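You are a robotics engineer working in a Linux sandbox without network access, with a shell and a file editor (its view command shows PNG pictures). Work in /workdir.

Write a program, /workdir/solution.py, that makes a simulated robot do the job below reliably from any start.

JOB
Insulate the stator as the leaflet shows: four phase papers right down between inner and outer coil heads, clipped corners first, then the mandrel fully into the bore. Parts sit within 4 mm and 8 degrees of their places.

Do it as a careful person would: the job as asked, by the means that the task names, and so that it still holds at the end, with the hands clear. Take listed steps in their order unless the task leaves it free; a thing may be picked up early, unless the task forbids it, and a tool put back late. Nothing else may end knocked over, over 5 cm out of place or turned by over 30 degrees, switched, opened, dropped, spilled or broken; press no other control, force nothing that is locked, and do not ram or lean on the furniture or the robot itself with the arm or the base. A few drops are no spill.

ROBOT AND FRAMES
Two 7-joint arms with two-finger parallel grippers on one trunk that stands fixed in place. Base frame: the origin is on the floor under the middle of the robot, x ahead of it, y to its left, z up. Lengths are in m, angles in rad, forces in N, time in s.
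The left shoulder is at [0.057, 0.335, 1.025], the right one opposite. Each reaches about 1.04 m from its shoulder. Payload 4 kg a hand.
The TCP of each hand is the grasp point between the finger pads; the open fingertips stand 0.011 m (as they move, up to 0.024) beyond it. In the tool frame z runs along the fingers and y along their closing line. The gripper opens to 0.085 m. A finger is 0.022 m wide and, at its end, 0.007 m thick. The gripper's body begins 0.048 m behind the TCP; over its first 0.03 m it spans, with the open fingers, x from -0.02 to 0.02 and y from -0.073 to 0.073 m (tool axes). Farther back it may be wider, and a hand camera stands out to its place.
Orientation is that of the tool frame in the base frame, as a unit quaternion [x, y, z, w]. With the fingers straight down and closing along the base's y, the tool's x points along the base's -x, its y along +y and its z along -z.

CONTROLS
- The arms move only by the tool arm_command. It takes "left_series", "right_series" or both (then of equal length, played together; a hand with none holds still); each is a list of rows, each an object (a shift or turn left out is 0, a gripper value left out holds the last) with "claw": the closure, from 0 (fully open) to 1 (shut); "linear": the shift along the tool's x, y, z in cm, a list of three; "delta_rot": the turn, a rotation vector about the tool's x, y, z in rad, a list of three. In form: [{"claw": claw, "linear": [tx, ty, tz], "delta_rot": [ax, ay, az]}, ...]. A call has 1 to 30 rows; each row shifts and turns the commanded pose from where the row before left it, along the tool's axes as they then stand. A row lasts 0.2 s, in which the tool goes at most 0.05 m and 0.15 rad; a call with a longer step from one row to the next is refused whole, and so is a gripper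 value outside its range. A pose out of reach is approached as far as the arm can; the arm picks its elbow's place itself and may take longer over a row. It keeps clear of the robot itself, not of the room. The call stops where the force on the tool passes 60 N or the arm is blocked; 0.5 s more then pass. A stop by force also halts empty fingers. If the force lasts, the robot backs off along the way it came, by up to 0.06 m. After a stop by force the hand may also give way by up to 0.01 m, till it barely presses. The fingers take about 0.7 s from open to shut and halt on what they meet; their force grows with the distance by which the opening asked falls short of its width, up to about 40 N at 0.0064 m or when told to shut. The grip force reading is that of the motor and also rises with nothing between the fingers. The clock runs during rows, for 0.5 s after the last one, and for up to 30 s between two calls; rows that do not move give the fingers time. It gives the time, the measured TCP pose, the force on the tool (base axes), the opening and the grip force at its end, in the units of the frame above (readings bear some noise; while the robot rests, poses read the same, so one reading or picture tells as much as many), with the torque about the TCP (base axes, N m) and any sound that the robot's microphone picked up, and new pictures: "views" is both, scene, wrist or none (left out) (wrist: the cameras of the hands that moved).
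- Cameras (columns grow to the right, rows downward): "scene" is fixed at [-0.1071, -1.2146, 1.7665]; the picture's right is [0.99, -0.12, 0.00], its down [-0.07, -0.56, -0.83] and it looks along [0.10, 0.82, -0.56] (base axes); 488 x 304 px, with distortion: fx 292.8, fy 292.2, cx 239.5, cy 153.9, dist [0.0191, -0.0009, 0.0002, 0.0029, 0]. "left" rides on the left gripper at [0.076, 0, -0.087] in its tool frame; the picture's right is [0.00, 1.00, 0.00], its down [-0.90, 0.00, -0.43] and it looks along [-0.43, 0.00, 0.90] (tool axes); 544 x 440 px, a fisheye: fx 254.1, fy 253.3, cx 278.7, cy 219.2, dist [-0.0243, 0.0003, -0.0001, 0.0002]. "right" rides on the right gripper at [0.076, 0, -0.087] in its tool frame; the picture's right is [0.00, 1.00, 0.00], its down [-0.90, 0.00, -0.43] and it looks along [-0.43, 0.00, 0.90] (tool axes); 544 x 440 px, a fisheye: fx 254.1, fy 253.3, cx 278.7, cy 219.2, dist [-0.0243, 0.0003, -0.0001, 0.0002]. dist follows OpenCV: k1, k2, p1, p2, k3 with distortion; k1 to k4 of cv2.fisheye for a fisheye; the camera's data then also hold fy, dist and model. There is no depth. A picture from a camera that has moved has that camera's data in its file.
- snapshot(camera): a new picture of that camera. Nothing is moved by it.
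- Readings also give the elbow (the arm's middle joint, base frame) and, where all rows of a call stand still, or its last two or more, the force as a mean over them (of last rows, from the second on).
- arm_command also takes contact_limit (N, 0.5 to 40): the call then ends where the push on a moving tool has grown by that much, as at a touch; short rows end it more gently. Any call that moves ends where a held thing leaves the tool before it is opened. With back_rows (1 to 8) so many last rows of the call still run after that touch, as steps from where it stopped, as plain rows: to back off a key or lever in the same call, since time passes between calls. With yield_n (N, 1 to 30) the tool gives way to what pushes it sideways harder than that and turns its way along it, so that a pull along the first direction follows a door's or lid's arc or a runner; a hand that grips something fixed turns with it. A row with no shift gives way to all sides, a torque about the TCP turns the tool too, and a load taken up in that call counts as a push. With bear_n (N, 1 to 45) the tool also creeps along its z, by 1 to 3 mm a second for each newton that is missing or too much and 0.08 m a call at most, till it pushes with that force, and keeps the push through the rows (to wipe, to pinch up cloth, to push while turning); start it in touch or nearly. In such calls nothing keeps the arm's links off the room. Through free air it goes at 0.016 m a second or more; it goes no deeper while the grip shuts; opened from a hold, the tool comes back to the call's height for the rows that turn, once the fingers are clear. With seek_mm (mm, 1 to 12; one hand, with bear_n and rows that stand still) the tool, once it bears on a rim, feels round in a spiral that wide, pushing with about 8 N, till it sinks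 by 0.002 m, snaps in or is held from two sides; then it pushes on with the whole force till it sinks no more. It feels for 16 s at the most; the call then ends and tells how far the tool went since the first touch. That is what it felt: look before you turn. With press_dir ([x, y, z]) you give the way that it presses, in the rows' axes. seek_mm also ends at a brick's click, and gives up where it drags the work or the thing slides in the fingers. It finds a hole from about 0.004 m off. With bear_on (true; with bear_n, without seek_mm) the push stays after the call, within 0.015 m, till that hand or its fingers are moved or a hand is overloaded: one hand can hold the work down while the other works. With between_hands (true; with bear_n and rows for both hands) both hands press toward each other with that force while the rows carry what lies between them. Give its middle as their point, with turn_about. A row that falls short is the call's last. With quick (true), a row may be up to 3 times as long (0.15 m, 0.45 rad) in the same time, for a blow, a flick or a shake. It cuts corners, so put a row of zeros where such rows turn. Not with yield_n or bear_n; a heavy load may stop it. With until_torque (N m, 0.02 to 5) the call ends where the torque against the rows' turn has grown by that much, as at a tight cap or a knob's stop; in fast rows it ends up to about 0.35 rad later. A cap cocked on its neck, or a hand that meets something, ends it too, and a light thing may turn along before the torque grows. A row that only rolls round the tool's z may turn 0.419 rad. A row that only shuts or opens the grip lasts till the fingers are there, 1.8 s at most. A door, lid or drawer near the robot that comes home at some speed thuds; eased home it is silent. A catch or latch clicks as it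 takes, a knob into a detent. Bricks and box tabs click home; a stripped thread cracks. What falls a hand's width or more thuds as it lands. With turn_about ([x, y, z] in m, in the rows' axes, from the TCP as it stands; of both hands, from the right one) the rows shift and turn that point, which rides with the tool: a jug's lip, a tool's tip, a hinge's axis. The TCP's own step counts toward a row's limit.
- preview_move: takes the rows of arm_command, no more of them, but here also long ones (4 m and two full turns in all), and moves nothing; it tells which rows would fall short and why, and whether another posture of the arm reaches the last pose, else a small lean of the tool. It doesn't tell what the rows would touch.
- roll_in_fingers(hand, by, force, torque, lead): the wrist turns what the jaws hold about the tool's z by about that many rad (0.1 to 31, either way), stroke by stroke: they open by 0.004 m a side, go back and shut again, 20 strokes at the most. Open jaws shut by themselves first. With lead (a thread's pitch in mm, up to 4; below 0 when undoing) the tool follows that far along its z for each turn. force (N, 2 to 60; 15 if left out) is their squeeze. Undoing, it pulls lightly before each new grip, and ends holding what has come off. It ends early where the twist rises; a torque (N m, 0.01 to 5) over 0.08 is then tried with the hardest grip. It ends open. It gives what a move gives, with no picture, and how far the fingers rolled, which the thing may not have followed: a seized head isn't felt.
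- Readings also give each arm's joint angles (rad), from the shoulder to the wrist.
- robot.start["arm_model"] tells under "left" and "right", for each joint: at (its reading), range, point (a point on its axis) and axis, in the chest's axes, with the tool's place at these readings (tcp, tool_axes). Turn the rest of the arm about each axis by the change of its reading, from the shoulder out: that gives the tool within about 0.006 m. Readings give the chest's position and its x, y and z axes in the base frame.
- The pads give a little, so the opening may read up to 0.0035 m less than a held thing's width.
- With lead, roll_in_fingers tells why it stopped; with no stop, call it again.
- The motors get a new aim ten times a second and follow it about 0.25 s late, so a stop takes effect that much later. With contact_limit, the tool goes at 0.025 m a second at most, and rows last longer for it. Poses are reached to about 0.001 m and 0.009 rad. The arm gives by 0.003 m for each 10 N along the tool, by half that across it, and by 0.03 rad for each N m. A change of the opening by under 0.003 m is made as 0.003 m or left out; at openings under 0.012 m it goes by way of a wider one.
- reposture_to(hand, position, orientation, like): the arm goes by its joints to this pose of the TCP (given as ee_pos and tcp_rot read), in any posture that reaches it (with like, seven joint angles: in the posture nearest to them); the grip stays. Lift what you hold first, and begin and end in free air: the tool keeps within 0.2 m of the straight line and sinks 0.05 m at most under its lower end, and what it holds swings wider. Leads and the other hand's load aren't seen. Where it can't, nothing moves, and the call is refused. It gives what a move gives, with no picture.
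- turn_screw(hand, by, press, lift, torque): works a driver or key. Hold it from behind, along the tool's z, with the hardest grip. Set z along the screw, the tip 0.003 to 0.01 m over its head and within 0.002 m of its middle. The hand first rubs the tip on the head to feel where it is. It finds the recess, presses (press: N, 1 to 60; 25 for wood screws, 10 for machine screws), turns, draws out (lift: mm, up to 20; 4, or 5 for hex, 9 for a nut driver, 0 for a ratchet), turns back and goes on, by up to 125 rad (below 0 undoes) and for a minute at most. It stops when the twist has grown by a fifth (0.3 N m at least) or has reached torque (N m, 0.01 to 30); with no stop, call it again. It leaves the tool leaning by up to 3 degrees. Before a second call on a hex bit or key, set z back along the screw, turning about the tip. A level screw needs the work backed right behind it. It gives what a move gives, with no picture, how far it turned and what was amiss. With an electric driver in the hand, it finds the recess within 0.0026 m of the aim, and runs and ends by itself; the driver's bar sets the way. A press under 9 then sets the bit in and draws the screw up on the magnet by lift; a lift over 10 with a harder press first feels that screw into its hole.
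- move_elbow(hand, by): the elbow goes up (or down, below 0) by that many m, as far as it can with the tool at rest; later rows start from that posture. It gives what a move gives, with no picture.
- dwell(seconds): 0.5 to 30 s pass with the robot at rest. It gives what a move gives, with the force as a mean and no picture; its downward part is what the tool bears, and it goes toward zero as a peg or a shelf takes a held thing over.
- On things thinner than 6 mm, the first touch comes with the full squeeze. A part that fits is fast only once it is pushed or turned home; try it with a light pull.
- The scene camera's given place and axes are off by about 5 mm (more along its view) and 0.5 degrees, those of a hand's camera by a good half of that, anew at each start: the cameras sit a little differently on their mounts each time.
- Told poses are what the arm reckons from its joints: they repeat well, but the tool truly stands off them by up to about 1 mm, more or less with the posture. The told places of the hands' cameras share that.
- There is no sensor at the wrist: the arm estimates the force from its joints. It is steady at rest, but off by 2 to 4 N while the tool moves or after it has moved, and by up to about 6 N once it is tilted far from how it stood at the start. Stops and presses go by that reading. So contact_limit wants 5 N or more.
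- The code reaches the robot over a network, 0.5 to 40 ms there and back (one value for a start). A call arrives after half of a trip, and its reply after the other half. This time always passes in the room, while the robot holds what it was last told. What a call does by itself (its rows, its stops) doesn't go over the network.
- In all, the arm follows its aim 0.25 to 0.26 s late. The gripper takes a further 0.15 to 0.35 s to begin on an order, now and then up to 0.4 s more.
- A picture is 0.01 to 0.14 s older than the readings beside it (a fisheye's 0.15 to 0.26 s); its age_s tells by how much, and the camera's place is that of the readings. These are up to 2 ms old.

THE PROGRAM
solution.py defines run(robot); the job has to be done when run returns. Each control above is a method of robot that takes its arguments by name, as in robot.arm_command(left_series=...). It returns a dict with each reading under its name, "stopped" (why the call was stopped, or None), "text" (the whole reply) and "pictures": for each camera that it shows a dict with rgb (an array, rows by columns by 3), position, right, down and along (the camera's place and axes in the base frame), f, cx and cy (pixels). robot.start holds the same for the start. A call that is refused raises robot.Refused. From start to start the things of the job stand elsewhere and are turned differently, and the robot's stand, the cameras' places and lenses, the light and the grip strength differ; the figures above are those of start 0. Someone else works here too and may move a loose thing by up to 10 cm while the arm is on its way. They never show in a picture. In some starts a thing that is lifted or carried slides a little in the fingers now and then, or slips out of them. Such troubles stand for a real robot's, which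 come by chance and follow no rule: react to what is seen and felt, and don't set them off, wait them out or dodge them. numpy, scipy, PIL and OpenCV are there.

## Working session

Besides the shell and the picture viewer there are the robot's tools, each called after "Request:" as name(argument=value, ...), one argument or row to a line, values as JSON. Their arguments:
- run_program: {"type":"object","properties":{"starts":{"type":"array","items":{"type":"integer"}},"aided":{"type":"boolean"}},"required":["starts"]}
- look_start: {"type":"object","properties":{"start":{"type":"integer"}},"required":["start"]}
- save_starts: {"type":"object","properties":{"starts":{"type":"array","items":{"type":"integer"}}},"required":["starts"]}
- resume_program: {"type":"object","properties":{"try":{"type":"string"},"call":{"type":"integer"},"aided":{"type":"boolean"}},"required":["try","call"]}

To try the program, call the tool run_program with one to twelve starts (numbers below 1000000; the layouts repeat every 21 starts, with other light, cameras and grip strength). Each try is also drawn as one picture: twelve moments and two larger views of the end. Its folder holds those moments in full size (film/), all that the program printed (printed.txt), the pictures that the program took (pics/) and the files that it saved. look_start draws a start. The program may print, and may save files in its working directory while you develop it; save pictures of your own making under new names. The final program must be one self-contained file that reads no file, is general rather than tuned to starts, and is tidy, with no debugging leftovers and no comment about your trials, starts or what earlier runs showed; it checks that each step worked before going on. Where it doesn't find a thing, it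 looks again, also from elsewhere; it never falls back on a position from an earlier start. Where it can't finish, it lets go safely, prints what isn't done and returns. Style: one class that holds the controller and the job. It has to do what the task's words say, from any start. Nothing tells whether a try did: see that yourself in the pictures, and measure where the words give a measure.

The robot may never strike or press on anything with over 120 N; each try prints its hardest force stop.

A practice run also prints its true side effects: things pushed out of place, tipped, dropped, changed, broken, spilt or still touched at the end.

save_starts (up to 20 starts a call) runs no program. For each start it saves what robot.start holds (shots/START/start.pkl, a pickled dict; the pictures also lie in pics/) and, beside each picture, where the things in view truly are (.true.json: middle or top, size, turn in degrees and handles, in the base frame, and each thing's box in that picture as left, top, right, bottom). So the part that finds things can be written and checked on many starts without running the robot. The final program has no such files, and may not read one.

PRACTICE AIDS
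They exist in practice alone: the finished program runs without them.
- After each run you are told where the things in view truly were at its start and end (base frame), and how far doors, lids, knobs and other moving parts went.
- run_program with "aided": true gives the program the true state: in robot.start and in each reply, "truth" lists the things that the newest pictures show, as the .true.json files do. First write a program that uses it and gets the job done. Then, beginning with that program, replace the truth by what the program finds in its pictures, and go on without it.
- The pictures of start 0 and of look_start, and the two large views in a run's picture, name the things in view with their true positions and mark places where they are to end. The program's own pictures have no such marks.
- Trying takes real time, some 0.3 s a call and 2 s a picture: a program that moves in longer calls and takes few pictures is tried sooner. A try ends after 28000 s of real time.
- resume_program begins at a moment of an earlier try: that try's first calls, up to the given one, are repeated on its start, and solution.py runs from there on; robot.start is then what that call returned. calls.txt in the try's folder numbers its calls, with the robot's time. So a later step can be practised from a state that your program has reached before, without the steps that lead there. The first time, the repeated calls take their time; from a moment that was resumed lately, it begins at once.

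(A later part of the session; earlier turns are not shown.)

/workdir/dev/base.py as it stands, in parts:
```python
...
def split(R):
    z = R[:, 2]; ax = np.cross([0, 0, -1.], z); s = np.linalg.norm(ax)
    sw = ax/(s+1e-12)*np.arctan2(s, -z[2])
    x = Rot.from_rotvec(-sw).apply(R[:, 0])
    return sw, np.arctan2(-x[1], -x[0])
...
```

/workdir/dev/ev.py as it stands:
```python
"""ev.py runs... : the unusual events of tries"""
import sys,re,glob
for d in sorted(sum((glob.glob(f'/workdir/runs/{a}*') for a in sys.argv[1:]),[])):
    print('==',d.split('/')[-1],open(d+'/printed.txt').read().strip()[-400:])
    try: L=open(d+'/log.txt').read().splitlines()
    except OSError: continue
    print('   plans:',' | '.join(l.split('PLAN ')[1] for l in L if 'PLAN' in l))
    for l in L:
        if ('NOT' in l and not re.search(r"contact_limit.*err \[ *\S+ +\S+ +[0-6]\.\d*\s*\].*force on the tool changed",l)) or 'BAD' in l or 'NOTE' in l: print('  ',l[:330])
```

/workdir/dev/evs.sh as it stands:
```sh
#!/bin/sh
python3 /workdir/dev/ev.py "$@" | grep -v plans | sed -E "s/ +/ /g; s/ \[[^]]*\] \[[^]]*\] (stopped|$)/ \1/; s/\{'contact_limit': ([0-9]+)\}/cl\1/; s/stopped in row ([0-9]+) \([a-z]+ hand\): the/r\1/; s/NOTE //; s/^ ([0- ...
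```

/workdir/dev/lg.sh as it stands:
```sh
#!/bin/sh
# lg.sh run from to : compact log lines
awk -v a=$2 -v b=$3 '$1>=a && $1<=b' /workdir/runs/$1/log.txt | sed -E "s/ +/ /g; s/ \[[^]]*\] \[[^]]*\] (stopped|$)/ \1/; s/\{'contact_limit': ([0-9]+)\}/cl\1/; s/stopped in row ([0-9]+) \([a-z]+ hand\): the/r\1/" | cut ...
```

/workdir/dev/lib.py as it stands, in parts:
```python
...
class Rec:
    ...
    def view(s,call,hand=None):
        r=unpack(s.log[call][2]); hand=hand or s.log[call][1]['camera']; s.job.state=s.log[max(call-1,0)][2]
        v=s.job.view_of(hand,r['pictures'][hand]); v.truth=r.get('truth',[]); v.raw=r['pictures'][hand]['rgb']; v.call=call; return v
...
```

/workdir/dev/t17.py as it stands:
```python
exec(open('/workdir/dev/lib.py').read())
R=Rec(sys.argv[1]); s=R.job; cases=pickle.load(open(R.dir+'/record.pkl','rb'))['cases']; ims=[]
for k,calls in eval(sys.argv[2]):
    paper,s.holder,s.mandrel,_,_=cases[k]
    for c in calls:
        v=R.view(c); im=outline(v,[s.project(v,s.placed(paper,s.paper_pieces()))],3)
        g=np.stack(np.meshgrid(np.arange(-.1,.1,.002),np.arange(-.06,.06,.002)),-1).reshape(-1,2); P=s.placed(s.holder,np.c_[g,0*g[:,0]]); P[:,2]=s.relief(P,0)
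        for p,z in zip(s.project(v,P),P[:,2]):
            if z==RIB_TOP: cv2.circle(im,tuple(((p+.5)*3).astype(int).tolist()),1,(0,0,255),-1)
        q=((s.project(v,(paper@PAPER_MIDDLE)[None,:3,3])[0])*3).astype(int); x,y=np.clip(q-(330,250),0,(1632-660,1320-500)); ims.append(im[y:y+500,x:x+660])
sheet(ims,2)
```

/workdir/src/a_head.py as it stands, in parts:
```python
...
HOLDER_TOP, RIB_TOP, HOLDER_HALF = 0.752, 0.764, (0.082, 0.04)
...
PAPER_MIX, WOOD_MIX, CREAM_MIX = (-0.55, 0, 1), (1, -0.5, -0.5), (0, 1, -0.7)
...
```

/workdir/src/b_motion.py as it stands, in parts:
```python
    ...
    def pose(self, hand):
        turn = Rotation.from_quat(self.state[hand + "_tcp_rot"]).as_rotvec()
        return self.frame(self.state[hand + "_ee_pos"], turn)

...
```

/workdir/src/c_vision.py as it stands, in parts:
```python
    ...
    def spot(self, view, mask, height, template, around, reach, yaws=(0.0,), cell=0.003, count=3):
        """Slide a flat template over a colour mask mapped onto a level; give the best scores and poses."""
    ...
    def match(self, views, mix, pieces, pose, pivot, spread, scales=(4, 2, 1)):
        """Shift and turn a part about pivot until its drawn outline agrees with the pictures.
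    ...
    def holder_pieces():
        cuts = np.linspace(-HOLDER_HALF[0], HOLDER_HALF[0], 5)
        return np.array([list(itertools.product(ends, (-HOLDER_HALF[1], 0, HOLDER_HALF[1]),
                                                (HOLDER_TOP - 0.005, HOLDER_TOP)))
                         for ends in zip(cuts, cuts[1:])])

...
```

Request:
run_program(
  starts=[2,4,5,6],
  aided=true,
)

```text
start 2: the program ran to its end; ended at 1076 s after 612 calls; force stops 0; side effects: none; picture: runs/030_start2/film.png
truly, at the start (base frame, m): curved phase paper middle [0.496, 0.19, 0.77], turned -12.0 degrees; curved phase paper middle [0.536, 0.182, 0.77], turned -12.0 degrees; curved phase paper middle [0.575, 0.173, 0.77], turned -12.0 degrees; curved phase paper middle [0.614, 0.165, 0.77], turned -12.0 degrees; short stepped mandrel middle [0.712, -0.226, 0.793], turned -76.0 degrees; phase paper holder middle [0.553, 0.178, 0.752], turned -12.0 degrees
truly, at the end (base frame, m): curved phase paper middle [0.62, -0.024, 0.864], turned 89.0 degrees; curved phase paper middle [0.667, -0.069, 0.864], turned 3.0 degrees; curved phase paper middle [0.621, -0.118, 0.864], turned -89.0 degrees; curved phase paper middle [0.573, -0.069, 0.864], turned 179.0 degrees; short stepped mandrel middle [0.712, -0.226, 0.793], turned -76.0 degrees; leaflet middle [0.894, -0.124, 0.873], turned -89.0 degrees; cage rotor middle [0.72, -0.56, 0.822], turned -90.0 degrees; rotor holder middle [0.72, -0.56, 0.765], turned -90.0 degrees; brown spares mailer right front ear middle [0.466, 0.57, 0.741], turned to -0.0 degrees (shut 90.0, open 0.0); brown spares mailer right inner wall middle [0.55, 0.498, 0.741], turned to 0.0 degrees (shut 90.0, open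 0.0); cream terminal board middle [0.56, 0.38, 0.751], turned -10.0 degrees; brown spares mailer right wall top middle [0.55, 0.53, 0.741], turned to 0.0 degrees (shut 90.0, open 0.0); brown spares mailer right outer wall middle [0.55, 0.562, 0.741], turned to -0.0 degrees (shut 90.0, open 0.0); ball bearing middle [0.51, -0.61, 0.744], turned -90.0 degrees
truly, parts that move: brown spares mailer right front ear turns from 90 (shut) to 0 (open) degrees: -0 at the start, -0 to -0 on the way, -0 at the end; brown spares mailer right inner wall turns from 90 (shut) to 0 (open) degrees: 0 at the start, 0 to 0 on the way, 0 at the end; brown spares mailer right wall top turns from 90 (shut) to 0 (open) degrees: 0 at the start, 0 to 0 on the way, 0 at the end; brown spares mailer right outer wall turns from 90 (shut) to 0 (open) degrees: -0 at the start, -0 to -0 on the way, -0 at the end; brown spares mailer right back ear turns from 90 (shut) to 0 (open) degrees: 0 at the start, 0 to 0 on the way, 0 at the end; brown spares mailer right lid wing turns from 90 (shut) to 0 (open) degrees: 0 at the start, 0 to 0 on the way, 0 at the end; brown spares mailer front wall turns from 90 (shut) to 0 (open) degrees: 0 at the start, 0 to 0 on the way, 0 at the end
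solution.py:963: RuntimeWarning: divide by zero encountered in scalar divide
  slope = -grip[2, 2] / norm(grip[:2, 2])
['ok 290s 1.0', 'ok 219s 2.0', 'ok 314s 0.7', 'ERR [1.0, 1.6, 1.0, 0.7] 196.6']

start 4: the program ran to its end; ended at 899 s after 445 calls; force stops 0; side effects: none; picture: runs/030_start4/film.png
truly, at the start (base frame, m): curved phase paper middle [0.538, 0.212, 0.77], turned 11.0 degrees; curved phase paper middle [0.578, 0.219, 0.77], turned 11.0 degrees; curved phase paper middle [0.617, 0.227, 0.77], turned 11.0 degrees; curved phase paper middle [0.656, 0.234, 0.77], turned 11.0 degrees; short stepped mandrel middle [0.747, -0.201, 0.793], turned -173.0 degrees; phase paper holder middle [0.596, 0.223, 0.752], turned 11.0 degrees
truly, at the end (base frame, m): curved phase paper middle [0.702, 0.134, 0.75], turned 100.0 degrees; curved phase paper middle [0.673, 0.029, 0.864], turned 179.0 degrees; curved phase paper middle [0.721, -0.018, 0.864], turned -90.0 degrees; curved phase paper middle [0.767, 0.03, 0.864], turned 0.0 degrees; short stepped mandrel middle [0.747, -0.201, 0.793], turned -173.0 degrees; phase paper holder middle [0.596, 0.222, 0.752], turned 11.0 degrees; cream terminal board middle [0.66, 0.48, 0.751], turned -10.0 degrees; leaflet middle [0.979, -0.049, 0.873], turned -91.0 degrees; ball bearing middle [0.61, -0.44, 0.744], turned -90.0 degrees; ball bearing middle [0.61, -0.51, 0.744], turned -90.0 degrees; preload washer middle [0.61, -0.59, 0.759], turned -90.0 degrees
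truly, parts that move: brown spares mailer right inner wall turns from 90 (shut) to 0 (open) degrees: 0 at the start, 0 to 0 on the way, 0 at the end; brown spares mailer right wall top turns from 90 (shut) to 0 (open) degrees: 0 at the start, 0 to 0 on the way, 0 at the end; brown spares mailer right outer wall turns from 90 (shut) to 0 (open) degrees: -0 at the start, -0 to -0 on the way, -0 at the end; brown spares mailer right back ear turns from 90 (shut) to 0 (open) degrees: 0 at the start, 0 to 0 on the way, 0 at the end; brown spares mailer right front ear turns from 90 (shut) to 0 (open) degrees: -0 at the start, -0 to -0 on the way, -0 at the end
solution.py:963: RuntimeWarning: divide by zero encountered in scalar divide
  slope = -grip[2, 2] / norm(grip[:2, 2])
['ok 145s 2.2', 'FAIL no paper could be put into the left gap']

start 5: the program ran to its end; ended at 710 s after 429 calls; force stops 0; side effects: none; picture: runs/030_start5/film.png
truly, at the start (base frame, m): curved phase paper middle [0.514, 0.231, 0.77], turned -15.0 degrees; curved phase paper middle [0.553, 0.221, 0.77], turned -15.0 degrees; curved phase paper middle [0.591, 0.211, 0.77], turned -15.0 degrees; curved phase paper middle [0.63, 0.2, 0.77], turned -15.0 degrees; short stepped mandrel middle [0.552, -0.197, 0.793], turned -60.0 degrees; cream terminal board middle [0.61, 0.48, 0.751], turned -10.0 degrees; phase paper holder middle [0.57, 0.216, 0.752], turned -15.0 degrees; brown spares mailer right inner wall middle [0.6, 0.598, 0.741], turned to 0.0 degrees (shut 90.0, open 0.0); brown spares mailer right wall top middle [0.6, 0.63, 0.741], turned to 0.0 degrees (shut 90.0, open 0.0); brown spares mailer right front ear middle [0.516, 0.67, 0.741], turned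 to -0.0 degrees (shut 90.0, open 0.0); brown spares mailer right outer wall middle [0.6, 0.662, 0.741], turned to -0.0 degrees (shut 90.0, open 0.0)
truly, at the end (base frame, m): curved phase paper middle [0.671, -0.017, 0.864], turned -90.0 degrees; curved phase paper middle [0.623, 0.029, 0.864], turned -179.0 degrees; curved phase paper middle [0.669, 0.077, 0.864], turned 91.0 degrees; curved phase paper middle [0.716, 0.03, 0.864], turned 0.0 degrees; short stepped mandrel middle [0.552, -0.197, 0.793], turned -60.0 degrees; phase paper holder middle [0.57, 0.217, 0.752], turned -16.0 degrees; ball bearing middle [0.56, -0.44, 0.744], turned -90.0 degrees; ball bearing middle [0.56, -0.51, 0.744], turned -90.0 degrees; preload washer middle [0.56, -0.59, 0.759], turned -90.0 degrees; washer rest middle [0.56, -0.59, 0.749], turned -90.0 degrees
truly, parts that move: brown spares mailer right inner wall turns from 90 (shut) to 0 (open) degrees: 0 at the start, 0 to 0 on the way, 0 at the end; brown spares mailer right wall top turns from 90 (shut) to 0 (open) degrees: 0 at the start, 0 to 0 on the way, 0 at the end; brown spares mailer right front ear turns from 90 (shut) to 0 (open) degrees: -0 at the start, -0 to -0 on the way, -0 at the end; brown spares mailer right outer wall turns from 90 (shut) to 0 (open) degrees: -0 at the start, -0 to -0 on the way, -0 at the end; brown spares mailer right back ear turns from 90 (shut) to 0 (open) degrees: 0 at the start, 0 to 0 on the way, 0 at the end
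solution.py:963: RuntimeWarning: divide by zero encountered in scalar divide
  slope = -grip[2, 2] / norm(grip[:2, 2])
['ok 139s 0.7', 'ok 142s 1.1', 'ok 175s 1.1', 'ERR [0.7, 1.1, 1.1, 1.1] 267.0']

start 6: the program ran to its end; ended at 279 s after 195 calls; force stops 0; side effects: none; picture: runs/030_start6/film.png
truly, at the start (base frame, m): curved phase paper middle [0.583, 0.192, 0.77], turned 16.0 degrees; curved phase paper middle [0.622, 0.202, 0.77], turned 16.0 degrees; curved phase paper middle [0.66, 0.213, 0.77], turned 16.0 degrees; curved phase paper middle [0.699, 0.224, 0.77], turned 16.0 degrees; short stepped mandrel middle [0.657, -0.152, 0.793], turned -78.0 degrees; phase paper holder middle [0.64, 0.207, 0.752], turned 16.0 degrees; cream terminal board middle [0.61, 0.48, 0.751], turned -10.0 degrees; ball bearing middle [0.56, -0.44, 0.744], turned -90.0 degrees; brass spacer middle [0.65, -0.43, 0.744], turned -90.0 degrees
truly, at the end (base frame, m): curved phase paper middle [0.623, 0.029, 0.864], turned 179.0 degrees; curved phase paper middle [0.717, 0.031, 0.864], turned 1.0 degrees; curved phase paper middle [0.639, 0.193, 0.761], turned 0.0 degrees; curved phase paper middle [0.671, -0.017, 0.864], turned -89.0 degrees; short stepped mandrel middle [0.657, -0.152, 0.793], turned -78.0 degrees; phase paper holder middle [0.64, 0.208, 0.752], turned 15.0 degrees; ball bearing middle [0.56, -0.44, 0.744], turned -90.0 degrees; ball bearing middle [0.56, -0.51, 0.744], turned -90.0 degrees; preload washer middle [0.56, -0.59, 0.759], turned -90.0 degrees; brass spacer middle [0.65, -0.43, 0.744], turned -90.0 degrees; washer rest middle [0.56, -0.59, 0.749], turned -90.0 degrees
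truly, parts that move: brown spares mailer right inner wall turns from 90 (shut) to 0 (open) degrees: 0 at the start, 0 to 0 on the way, 0 at the end; brown spares mailer right wall top turns from 90 (shut) to 0 (open) degrees: 0 at the start, 0 to 0 on the way, 0 at the end
 = super().plan_paper(gap); g = r[2]
  File "solution.py", line 912, in plan_paper
    best = costs.min(2)
    return umr_minimum(a, axis, None, out, keepdims, initial, where)
numpy.exceptions.AxisError: axis 2 is out of bounds for array of dimension 2

[]
```

```bash
cd /workdir && dev/evs.sh 030 | head -120
```

```text
== 030_start2 solution.py:963: RuntimeWarning: divide by zero encountered in scalar divide
 slope = -grip[2, 2] / norm(grip[:2, 2])
['ok 290s 1.0', 'ok 219s 2.0', 'ok 314s 0.7', 'ERR [1.0, 1.6, 1.0, 0.7] 196.6']
123 ---- DROP 0 [0.5224 0.1437]
145 inspect failed left 0
169 stray [0.541 0.0895 0.7447] up [-1. -0. 0.01] yaw 131
169 scoop 14.2 left tip [ 48. -15. 34.] dir [0.4 0.9 0. ] serve 100
174 play left 9 cl8 NOT [0.557 0.124 0.768] err [ 6.5 4.6 10.7] 0.002 [-1.8, -3.3, 0.2] 0.0196 r8 touch
184 stray [0.5411 0.0896 0.7448] up [-1. -0.01 0.01] yaw 131
184 scoop 14.2 left tip [48. 15. 34.] dir [ 0.4 -0.9 0. ] serve 100
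196 laid [array([ 0.4486, -0.1406, 0.74 ])]
204 stray [ 0.4443 -0.1443 0.7451] up [-1. -0. 0.02] yaw 132
204 scoop 2.6 left tip [45. 22. 26.] dir [ 0.3 -0.7 -0.6] serve 0
225 stray [ 0.4563 -0.0835 0.7448] up [-1. 0.01 0.01] yaw 135
225 scoop 5.4 left tip [45. 22. 26.] dir [ 0.3 -0.7 -0.6] serve 2
265 inspect failed left 1
292 ok 290s 1.0
305 ---- DROP 1 [0.4851 0.1412]
330 stray [0.5647 0.0981 0.7442] up [-1. -0.02 0.01] yaw 128
330 scoop 14.4 left tip [ 46. -19. 10.] dir [ 0.4 0.9 -0.3] serve 100
337 play left 9 cl8 NOT [0.595 0.121 0.769] err [ 6.5 14.4 15.2] 0.005 [-2.1, -2.0, 2.2] 0.0205 r4 touch
347 stray [0.5646 0.0981 0.7446] up [-1. -0.02 0.01] yaw 128
347 scoop 14.3 left tip [ 46. -19. 10.] dir [ 0.4 0.9 -0.3] serve 100
354 play left 9 cl8 NOT [0.594 0.121 0.769] err [ 3.8 8.8 12.3] 0.005 [-0.4, -3.1, 2.4] 0.02 r5 touch
365 stray [0.5648 0.098 0.7443] up [-1. -0.02 0.01] yaw 128
365 scoop 14.5 left tip [48. 15. 34.] dir [ 0.4 -0.9 0. ] serve 100
377 laid [array([ 0.4486, -0.1405, 0.74 ])]
385 stray [ 0.4441 -0.144 0.745 ] up [-1. 0. 0.02] yaw 132
385 scoop 2.6 left tip [45. 22. 26.] dir [ 0.3 -0.7 -0.6] serve 0
420 ok 219s 2.0
434 ---- DROP 2 [0.5238 0.108 ]
459 stray [0.5119 0.0906 0.7443] up [ 1. -0.02 0.01] yaw -126
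459 scoop 5.6 left tip [ 50. -10. 29.] dir [ 0. -0.3 -0.9] serve 0
477 stray [0.5138 0.0928 0.7444] up [ 1. -0.02 0.01] yaw -126
477 scoop 8.3 left tip [ 50. -10. 29.] dir [ 0. -0.3 -0.9] serve 3
496 stray [0.5154 0.0956 0.7443] up [ 1. -0.02 0.01] yaw -127
496 scoop 13.8 left tip [ 50. -10. 29.] dir [ 0. -0.3 -0.9] serve 0
514 stray [0.5177 0.0989 0.7442] up [ 1. -0.01 0.01] yaw -127
514 scoop 16.5 left tip [ 50. -10. 29.] dir [ 0. -0.3 -0.9] serve 3
534 nudged to [0.4754 0.098 0.7423]
544 stray [0.4573 0.1011 0.7453] up [ 1. -0.01 -0. ] yaw -137
544 scoop 5.7 left tip [50. -0. 25.] dir [ 0. -0. -1.] serve 1
562 stray [0.4595 0.1031 0.7453] up [ 1. -0. 0.02] yaw -137
562 scoop 7.9 right tip [50. -8. 32.] dir [ 0. -0.6 -0.8] serve 3
582 grip off [ 3. -1. 3.] lean 36 tip 29.5
602 ok 314s 0.7
== 030_start4 solution.py:963: RuntimeWarning: divide by zero encountered in scalar divide
 slope = -grip[2, 2] / norm(grip[:2, 2])
['ok 145s 2.2', 'FAIL no paper could be put into the left gap']
131 ---- DROP 0 [0.6715 0.1254]
156 stray [0.5877 0.1543 0.748 ] up [-0.95 0.3 -0.07] yaw -38
156 scoop 12.6 left tip [46. 19. 44.] dir [ 0.4 -0.9 0.3] serve 100
169 laid [array([0.5509, 0.0287, 0.74 ])]
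177 stray [0.5524 0.0268 0.7441] up [-1. 0.04 0.01] yaw 153
177 scoop 2.8 left tip [45. 22. 26.] dir [ 0.3 -0.7 -0.6] serve 0
205 ok 145s 2.2
218 ---- DROP 1 [0.7031 0.1185]
243 stray [0.7029 0.1319 0.7509] up [ 0.85 -0.02 0.53] yaw -80
249 nudged to [0.6633 0.1461 0.7682]
257 stray [0.7029 0.1319 0.7508] up [ 0.85 -0.02 0.53] yaw -80
263 nudged to [0.6632 0.1469 0.7685]
271 stray [0.7027 0.1321 0.7509] up [ 0.84 -0.02 0.54] yaw -80
277 nudged to [0.6623 0.1473 0.7677]
285 stray [0.7031 0.1319 0.7507] up [ 0.85 -0.01 0.53] yaw -80
291 nudged to [0.6639 0.1469 0.7678]
299 stray [0.7031 0.1319 0.7508] up [ 0.85 -0.02 0.53] yaw -80
305 nudged to [0.6645 0.147 0.7674]
313 stray [0.7032 0.132 0.7507] up [ 0.85 -0.01 0.53] yaw -80
319 nudged to [0.663 0.1461 0.7664]
327 stray [0.7031 0.1319 0.7507] up [ 0.85 -0.01 0.53] yaw -80
333 nudged to [0.6632 0.1468 0.7676]
341 stray [0.7035 0.1319 0.7507] up [ 0.85 -0.02 0.52] yaw -80
347 nudged to [0.6646 0.1466 0.7679]
355 stray [0.7032 0.1319 0.7509] up [ 0.85 -0.02 0.53] yaw -80
361 nudged to [0.6651 0.1472 0.7676]
369 stray [0.7034 0.1319 0.7509] up [ 0.85 -0.03 0.53] yaw -80
375 nudged to [0.6644 0.1465 0.7667]
383 stray [0.7035 0.1319 0.7507] up [ 0.85 -0.02 0.52] yaw -80
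389 nudged to [0.6638 0.147 0.7683]
397 stray [0.7034 0.132 0.7507] up [ 0.85 -0.01 0.53] yaw -80
403 nudged to [0.6641 0.1472 0.7688]
411 stray [0.7037 0.1318 0.7508] up [ 0.85 -0.03 0.52] yaw -80
417 nudged to [0.664 0.147 0.7673]
425 stray [0.7035 0.132 0.7507] up [ 0.85 -0.02 0.52] yaw -80
431 nudged to [0.664 0.1471 0.7668]
439 stray [0.7036 0.1321 0.7508] up [ 0.85 -0.02 0.52] yaw -80
445 nudged to [0.6649 0.1464 0.7688]
== 030_start5 solution.py:963: RuntimeWarning: divide by zero encountered in scalar divide
 slope = -grip[2, 2] / norm(grip[:2, 2])
['ok 139s 0.7', 'ok 142s 1.1', 'ok 175s 1.1', 'ERR [0.7, 1.1, 1.1, 1.1] 267.0']
125 ---- DROP 0 [0.5321 0.2148]
150 stray [0.456 0.1818 0.7459] up [-1. -0.01 0. ] yaw 59
150 scoop 7.3 left tip [45. 22. 26.] dir [ 0.3 -0.7 -0.6] serve 0
196 inspect failed left 1
225 ok 139s 0.7
238 ---- DROP 1 [0.6134 0.1342]
263 stray [0.63 0.1512 0.7515] up [-0.88 0.45 0.14] yaw 0
263 scoop 12.0 left tip [48. 15. 34.] dir [ 0.4 -0.9 0. ] serve 100
276 laid [array([0.5005, 0.0303, 0.74 ])]
284 stray [0.5016 0.0254 0.7438] up [-1. 0.04 0.01] yaw 172
284 scoop 2.6 left tip [45. 22. 26.] dir [ 0.3 -0.7 -0.6] serve 0
312 ok 142s 1.1
325 ---- DROP 2 [0.6195 0.1381]
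350 stray [0.5341 0.1016 0.7438] up [-1. -0.05 0. ] yaw 36
350 scoop 14.7 right tip [ 45. -22. 16.] dir [0.3 0.7 0.6] serve 100
378 laid [array([ 0.5 , -0.1096, 0.74 ])]
386 stray [ 0.5051 -0.1037 0.7444] up [-1. 0.01 0.02] yaw 169
386 scoop 2.8 left tip [45. 22. 26.] dir [ 0.3 -0.7 -0.6] serve 0
419 ok 175s 1.1
== 030_start6 super().plan_paper(gap); g = r[2]
 File "solution.py", line 912, in plan_paper
 best = costs.min(2)
 return umr_minimum(a, axis, None, out, keepdims, initial, where)
numpy.exceptions.AxisError: axis 2 is out of bounds for array of dimension 2

[]
41 grip off [-8. 1. 16.] lean 26 tip 33.6
99 play left 38 NOT [0.621 0.03 0.96 ] err [ 35.2 153.7 0.9] 2.873 [-4.1, 0.9, 1.0] 0.0 r12 held thing left the tool
112 inspect failed near 0
```

```bash
cd /workdir && dev/lg.sh 030_start2 160 175 | grep "holder\|play" | cut -c1-150;  dev/lg.sh 030_start2 322 340 | grep "holder\|play" | cut -c1-150; dev/lg.sh 030_start2 204 265 | grep -v "spot\|stator\|stray" | awk '!/match curved/ || / l 0\.[789]/' | cut -c1-150 | head -40; python3 dev/t17.py 030_start2 "[(4,(326,330)),(0,(165,169))]" 2>&1 | tail -1;  python3 - <<'E'
exec(open('/workdir/dev/lib.py').read())
R=Rec('030_start2'); print([c for c in R.shots if 160<c<170 or 320<c<332])
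E
```

```text
161 244.4 match holder [0.5904 0.205 0.752 ] yaw 80.3 tilt 0.0 c 23 l 0.70 moved [26.7 5.8 0. ] [0. 0. 2.3] TRUE-est [-44.4 -27. 0. ] -12.0 0
162 248.1 play left 11 ok [0.526 0.18 0.94 ] err [-0.3 0.9 -0.5] 0.004 [0.0, 0.4, 0.2] 0.02 
166 256.2 play left 25 ok [0.457 0.047 0.94 ] err [-0.4 -0.5 -0.4] 0.003 [0.4, -1.5, -0.1] 0.02 
171 269.8 play left 22 ok [0.569 0.134 0.96 ] err [ 0.4 0.6 -0.3] 0.002 [-1.5, 0.7, -0.3] 0.02 
174 274.2 play left 9 cl8 NOT [0.557 0.124 0.768] err [ 6.5 4.6 10.7] 0.002 [-1.8, -3.3, 0.2] 0.0196 r8 force on the tool changed by as much as was as
322 526.1 match holder [0.5898 0.2059 0.752 ] yaw 81.3 tilt 0.0 c 25 l 0.69 moved [16.1 2.4 0. ] [ 0. 0. -2.7] TRUE-est [-43.8 -26.9 0. ] -12.0 0
323 530.6 play left 12 ok [0.547 0.192 0.94 ] err [-0.6 -1.1 0.3] 0.007 [0.6, 0.4, -0.7] 0.0079 
327 539.6 play left 25 ok [0.478 0.048 0.94 ] err [-0.3 0.1 0.5] 0.005 [1.6, 0.1, 1.0] 0.0079 
332 554.5 play left 22 ok [0.603 0.138 0.96 ] err [ 0.1 -0. -0.3] 0.004 [-1.5, 0.7, -2.2] 0.02 
337 559.6 play left 9 cl8 NOT [0.595 0.121 0.769] err [ 6.5 14.4 15.2] 0.005 [-2.1, -2.0, 2.2] 0.0205 r4 force on the tool changed by as much as was a
340 565.1 play left 12 ok [0.548 0.19 0.94 ] err [-0. 0.3 -0.3] 0.003 [0.1, 0.2, -0.7] 0.02 
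204 336.2 match holder [0.4905 0.181 0.752 ] yaw -16.4 tilt 0.0 c 33 l 0.89 moved [17.3 -7.4 0. ] [ 0. 0. -4.6] TRUE-est [55.5 -2. 0. ] -12.0 0
204 336.2 TRUE-est [ 1.7 0.3 -1.1] 90
204 336.2 NOTE scoop 2.6 left tip [45. 22. 26.] dir [ 0.3 -0.7 -0.6] serve 0 z [ 0.8 -0.1 -0.5] push [10. 8. 4.]
207 352.5 play left 46 ok [ 0.381 -0.15 0.96 ] err [ 0.5 0.1 -0.5] 0.005 [3.1, -0.6, -1.0] 0.02 
211 358.1 play left 9 cl8 ok [ 0.402 -0.153 0.769] err [ 0.5 0.4 -0.4] 0.005 [2.6, -0.4, -2.1] 0.02 
212 360.0 play left 7 cl12 ok [ 0.411 -0.144 0.773] err [-0.1 0.2 0.6] 0.005 [1.1, -0.6, -1.0] 0.02 
213 361.5 shut 0.0 35.6 [1.1, -1.7, 0.0] 
218 373.0 play left 31 ok [ 0.445 -0.057 0.94 ] err [-0.8 -0.5 0.9] 0.008 [0.7, -0.6, -1.1] 0.02 
222 380.8 play left 23 ok [ 0.343 -0.155 0.94 ] err [-0.2 0.2 -0.2] 0.002 [2.8, -0.5, -1.1] 0.02 
225 383.3 match holder [0.5017 0.1769 0.752 ] yaw -13.2 tilt 0.0 c 26 l 0.82 moved [11.8 -0.7 0. ] [0. 0. 3.3] TRUE-est [44.3 2.1 0. ] -12.0 0
225 383.3 TRUE-est [ 1.7 0.5 -0.8] 90
225 383.3 NOTE scoop 5.4 left tip [45. 22. 26.] dir [ 0.3 -0.7 -0.6] serve 2 z [ 0.8 -0.1 -0.5] push [9. 9. 4.]
227 393.3 play left 17 ok [ 0.393 -0.093 0.96 ] err [-0.2 -0.1 -0.3] 0.003 [2.4, -1.5, 0.1] 0.02 
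230 398.0 play left 9 cl8 ok [ 0.414 -0.094 0.769] err [0.5 0. 0.5] 0.004 [2.8, -0.2, -0.4] 0.02 
231 400.0 play left 7 cl12 ok [ 0.424 -0.085 0.772] err [-0. -0.1 -0.1] 0.01 [4.0, -1.6, -1.2] 0.02 
232 401.7 shut 0.0009 36.0 [3.8, -2.0, -1.4] 
235 410.0 play left 22 ok [ 0.58 -0.033 0.96 ] err [-0.3 -0.1 -0. ] 0.004 [2.3, -1.6, -0.4] 0.0009 
237 414.8 play right 18 ok [ 0.525 -0.275 1.017] err [ 0.5 -0. 0. ] 0.006 [1.3, 1.3, -0.3] 0.0851 
242 417.6 match curved [ 0.6185 -0.0247 0.9098] yaw 87.9 tilt 1.5 c 31 l 0.76 moved [-0.3 1.3 1.1] [ 1.5 -0.1 -2.3] TRUE-est [0.5 0.7 1.2] 88.0 4
242 417.6 match curved [ 0.6191 -0.0244 0.9094] yaw 87.5 tilt 1.4 c 31 l 0.75 moved [-0.1 0.7 8.8] [ 1.4 0.2 -2.6] TRUE-est [-0.1 0.4 1.6] 88.0 4
244 422.4 play left 12 cl6 ok [ 0.58 -0.033 0.893] err [ 0.7 0.5 -0.3] 0.005 [2.7, -2.1, 0.4] 0.0009 
251 428.5 match curved [ 0.6146 -0.0235 0.864 ] yaw 94.6 tilt 0.0 c 61 l 0.86 moved [0.3 0.2 0. ] [0. 0. 4.5] TRUE-est [0.4 0.5 0. ] 96.0 0
252 433.0 play right 18 ok [ 0.391 -0.455 1.125] err [-1.1 0.6 0.8] 0.009 [-0.1, 2.1, 0.0] 0.0851 
254 440.1 play left 29 ok [ 0.46 -0.107 0.946] err [1. 0.1 0.5] 0.002 [0.4, -0.5, 0.4] 0.02 
257 441.8 match curved [ 0.6146 -0.0235 0.864 ] yaw 94.8 tilt 0.0 c 61 l 0.86 moved [0.3 0. 0. ] [0. 0. 4.8] TRUE-est [0.4 0.5 0. ] 96.0 0
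257 441.8 match curved [ 0.6141 -0.0227 0.864 ] yaw 95.0 tilt 0.0 c 51 l 0.75 moved [1.1 0.4 0. ] [0. 0. 5.] TRUE-est [ 0.9 -0.3 0. ] 96.0 0
258 446.5 play left 19 ok [0.604 0.092 0.946] err [0.3 0.4 0.8] 0.009 [1.0, 0.0, -0.5] 0.02 
261 448.2 match curved [ 0.6146 -0.0235 0.864 ] yaw 94.9 tilt 0.0 c 61 l 0.86 moved [ 0.3 -0. 0. ] [0. 0. 4.8] TRUE-est [0.4 0.5 0. ] 96.0 0
261 448.2 match curved [ 0.6139 -0.0229 0.864 ] yaw 95.1 tilt 0.0 c 54 l 0.77 moved [1. 0.5 0. ] [0. 0. 5.1] TRUE-est [ 1.1 -0.1 0. ] 96.0 0
262 451.3 play left 11 ok [0.499 0.016 0.963] err [0.9 0. 0.1] 0.007 [-0.4, -0.1, 0.5] 0.02 
265 453.0 match curved [ 0.6146 -0.0235 0.864 ] yaw 94.8 tilt 0.0 c 61 l 0.86 moved [ 0.3 -0. 0. ] [0. 0. 4.8] TRUE-est [0.4 0.5 0. ] 96.0 0
265 453.0 match curved [ 0.6138 -0.0228 0.864 ] yaw 95.4 tilt 0.0 c 59 l 0.79 moved [1.1 0.2 0. ] [0. 0. 5.4] TRUE-est [ 1.2 -0.2 0. ] 96.0 0
265 453.0 NOTE inspect failed left 1
265 453.0 PLAN left left 0 lean 20 at 7
[161, 165, 169, 322, 326, 330]
```

```bash
cd /workdir && dev/lg.sh 030_start2 112 160 | grep "board\|holder\|NOTE\|PLAN\|0.77 \].* l 0\.[789]" | cut -c1-150 | head -30; cat > dev/t18.py <<'E'
exec(open('/workdir/dev/lib.py').read())
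from multiprocessing import Pool
def one(d):
    try: R=Rec(d)
    except Exception as e: return []
    s=R.job; out=[]; H=None
    calls={int(l.split()[0]) for l in open(d+'/log.txt') if 'spot board' in l or 'spot patch' in l}
    for c in R.shots:
        v=R.view(c); T=[t for t in v.truth if 'paper holder' in t['name']]
        if T: H=T[0]
        if H is None or not ({c,c+3,c+4,c+6,c+7}&calls): continue
        def board(u, v):
            beyond = np.maximum(abs(u) - HOLDER_HALF[0], abs(v) - HOLDER_HALF[1])
            return beyond < -0.002, abs(beyond - 0.01) < 0.007
        red, green, blue = v.rgb.transpose(2, 0, 1)
        wood = (red > 1.1 * green) & (red < 1.7 * green) & (blue < 0.75 * red) & (red > 25)
        for score,rough in s.spot(v, wood, HOLDER_TOP, board, s.belief, 0.48,np.radians(np.arange(0, 180, 6)), 0.004):
            if score>0.3:
                f=s.match([v], WOOD_MIX, s.holder_pieces(), rough, rough, (0.01, 0.01, 0, 0, 0, 0.1), (3, 1))
                e=norm(f.pose[:2,3]-H['centre'][:2]); dy=(np.degrees(np.arctan2(f.pose[1,0],f.pose[0,0]))-H['yaw']+90)%180-90
                out.append((d[-11:],c,score,f.likeness,f.contrast,e,dy,norm(v.eye[:3,3]-H['centre'])))
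    return out
if __name__=='__main__':
    D=sorted(glob.glob('/workdir/runs/02[19]_*'))+sorted(glob.glob('/workdir/runs/030_*'))
    with Pool(2) as p: res=sum(p.map(one,D),[])
    pickle.dump(res,open('/workdir/dev/holder.pkl','wb'))
    A=np.array([r[2:] for r in res]); good=(A[:,3]<0.006)&(abs(A[:,4])<4); near=(A[:,3]<0.11)&~good
    for n,m in (('good',good),('near wrong',near),('near wrong, aligned',near&(abs(A[:,4])<30)),('far',~good&~near)):
        print(n,m.sum(),'score',np.percentile(A[m,0],[0,5,25,50,95,100]).round(2),'like',np.percentile(A[m,1],[0,5,25,50,95,100]).round(2),'c',np.percentile(A[m,2],[0,5,50,95]).round())
    for th in (0.6,0.7,0.75,0.8): print(th,[(m&(A[:,0]>th)).sum() for m in (good,near,~good&~near)])
E
time python3 dev/t18.py
```

```text
112 176.6 PLAN left left 0 lean 20 at 7
117 184.9 match curved [0.489 0.1902 0.77 ] yaw -12.3 tilt 0.0 c 73 l 0.97 moved [-5.5 -1.1 0. ] [ 0. 0. -0.1] TRUE-est [ 2. -0.2 0. ] -11.0 0
123 193.8 NOTE ---- DROP 0 [0.5224 0.1437]
128 200.3 spot board [(1.0, [0.547, 0.178]), (0.47, [0.467, 0.198]), (0.35, [0.627, 0.166])]
128 200.3 match holder [0.5448 0.1779 0.752 ] yaw 168.5 tilt 0.0 c 40 l 0.98 moved [1.7 0.1 0. ] [0. 0. 0.5] TRUE-est [1.2 0.1 0. ] -12.0 0
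128 200.3 match holder [0.4754 0.192 0.752 ] yaw 167.9 tilt 0.0 c 20 l 0.65 moved [-10.2 2.6 0. ] [0. 0. 5.9] TRUE-est [ 70.6 -14. 0. ] -12.0 0
128 200.3 match curved [0.5311 0.1804 0.77 ] yaw -11.5 tilt 0.0 c 25 l 0.77 moved [-4.3 0.3 0. ] [0. 0. 0.5] TRUE-est [ 11.9 -90.4 -26. ] -139.0 90
128 200.3 PLAN left left 0 lean 20 at 7
145 226.2 NOTE inspect failed left 0
149 230.2 spot board [(0.99, [0.543, 0.178]), (0.44, [0.623, 0.162]), (0.35, [0.463, 0.19])]
149 230.2 match holder [0.5446 0.1784 0.752 ] yaw 168.5 tilt 0.0 c 44 l 0.97 moved [-1.9 -1.2 0. ] [0. 0. 0.5] TRUE-est [ 1.4 -0.4 0. ] -12.0 0
149 230.2 match holder [0.6128 0.1644 0.752 ] yaw 168.4 tilt 0.0 c 24 l 0.67 moved [10.1 -0.7 0. ] [0. 0. 0.4] TRUE-est [-66.8 13.6 0. ] -12.0 0
153 234.5 spot board [(1.0, [0.543, 0.178]), (0.36, [0.623, 0.162]), (0.34, [0.463, 0.19])]
153 234.5 match holder [0.5442 0.1773 0.752 ] yaw 168.6 tilt 0.0 c 41 l 0.97 moved [-1.7 -0.1 0. ] [0. 0. 0.6] TRUE-est [1.8 0.7 0. ] -12.0 0
157 239.1 spot board [(0.8, [0.547, 0.182]), (0.51, [0.727, -0.274]), (0.38, [0.467, 0.19])]
157 239.1 match holder [0.546 0.1837 0.752 ] yaw 168.2 tilt 0.0 c 37 l 0.98 moved [ 0.8 -2. 0. ] [ 0. 0. -5.8] TRUE-est [ 0. -5.7 0. ] -12.0 0
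good 283 score [0.36 0.67 0.82 0.93 1.   1.  ] like [0.62 0.71 0.85 0.89 0.97 0.98] c [23. 30. 42. 56.]
near wrong 303 score [0.3  0.32 0.34 0.36 0.58 0.93] like [-0.14  0.05  0.26  0.42  0.7   0.91] c [-6.  2. 12. 27.]
near wrong, aligned 275 score [0.3  0.31 0.34 0.36 0.48 0.93] like [-0.14  0.04  0.28  0.43  0.68  0.91] c [-6.  1. 12. 27.]
far 297 score [0.3  0.35 0.45 0.52 0.82 0.89] like [-0.2   0.01  0.13  0.22  0.52  0.67] c [-14.   1.   8.  19.]
0.6 [274, 13, 95]
0.7 [263, 6, 52]
0.75 [250, 5, 26]
0.8 [228, 3, 17]
real	1m30.409s
user	2m46.147s
sys	0m0.586s
```

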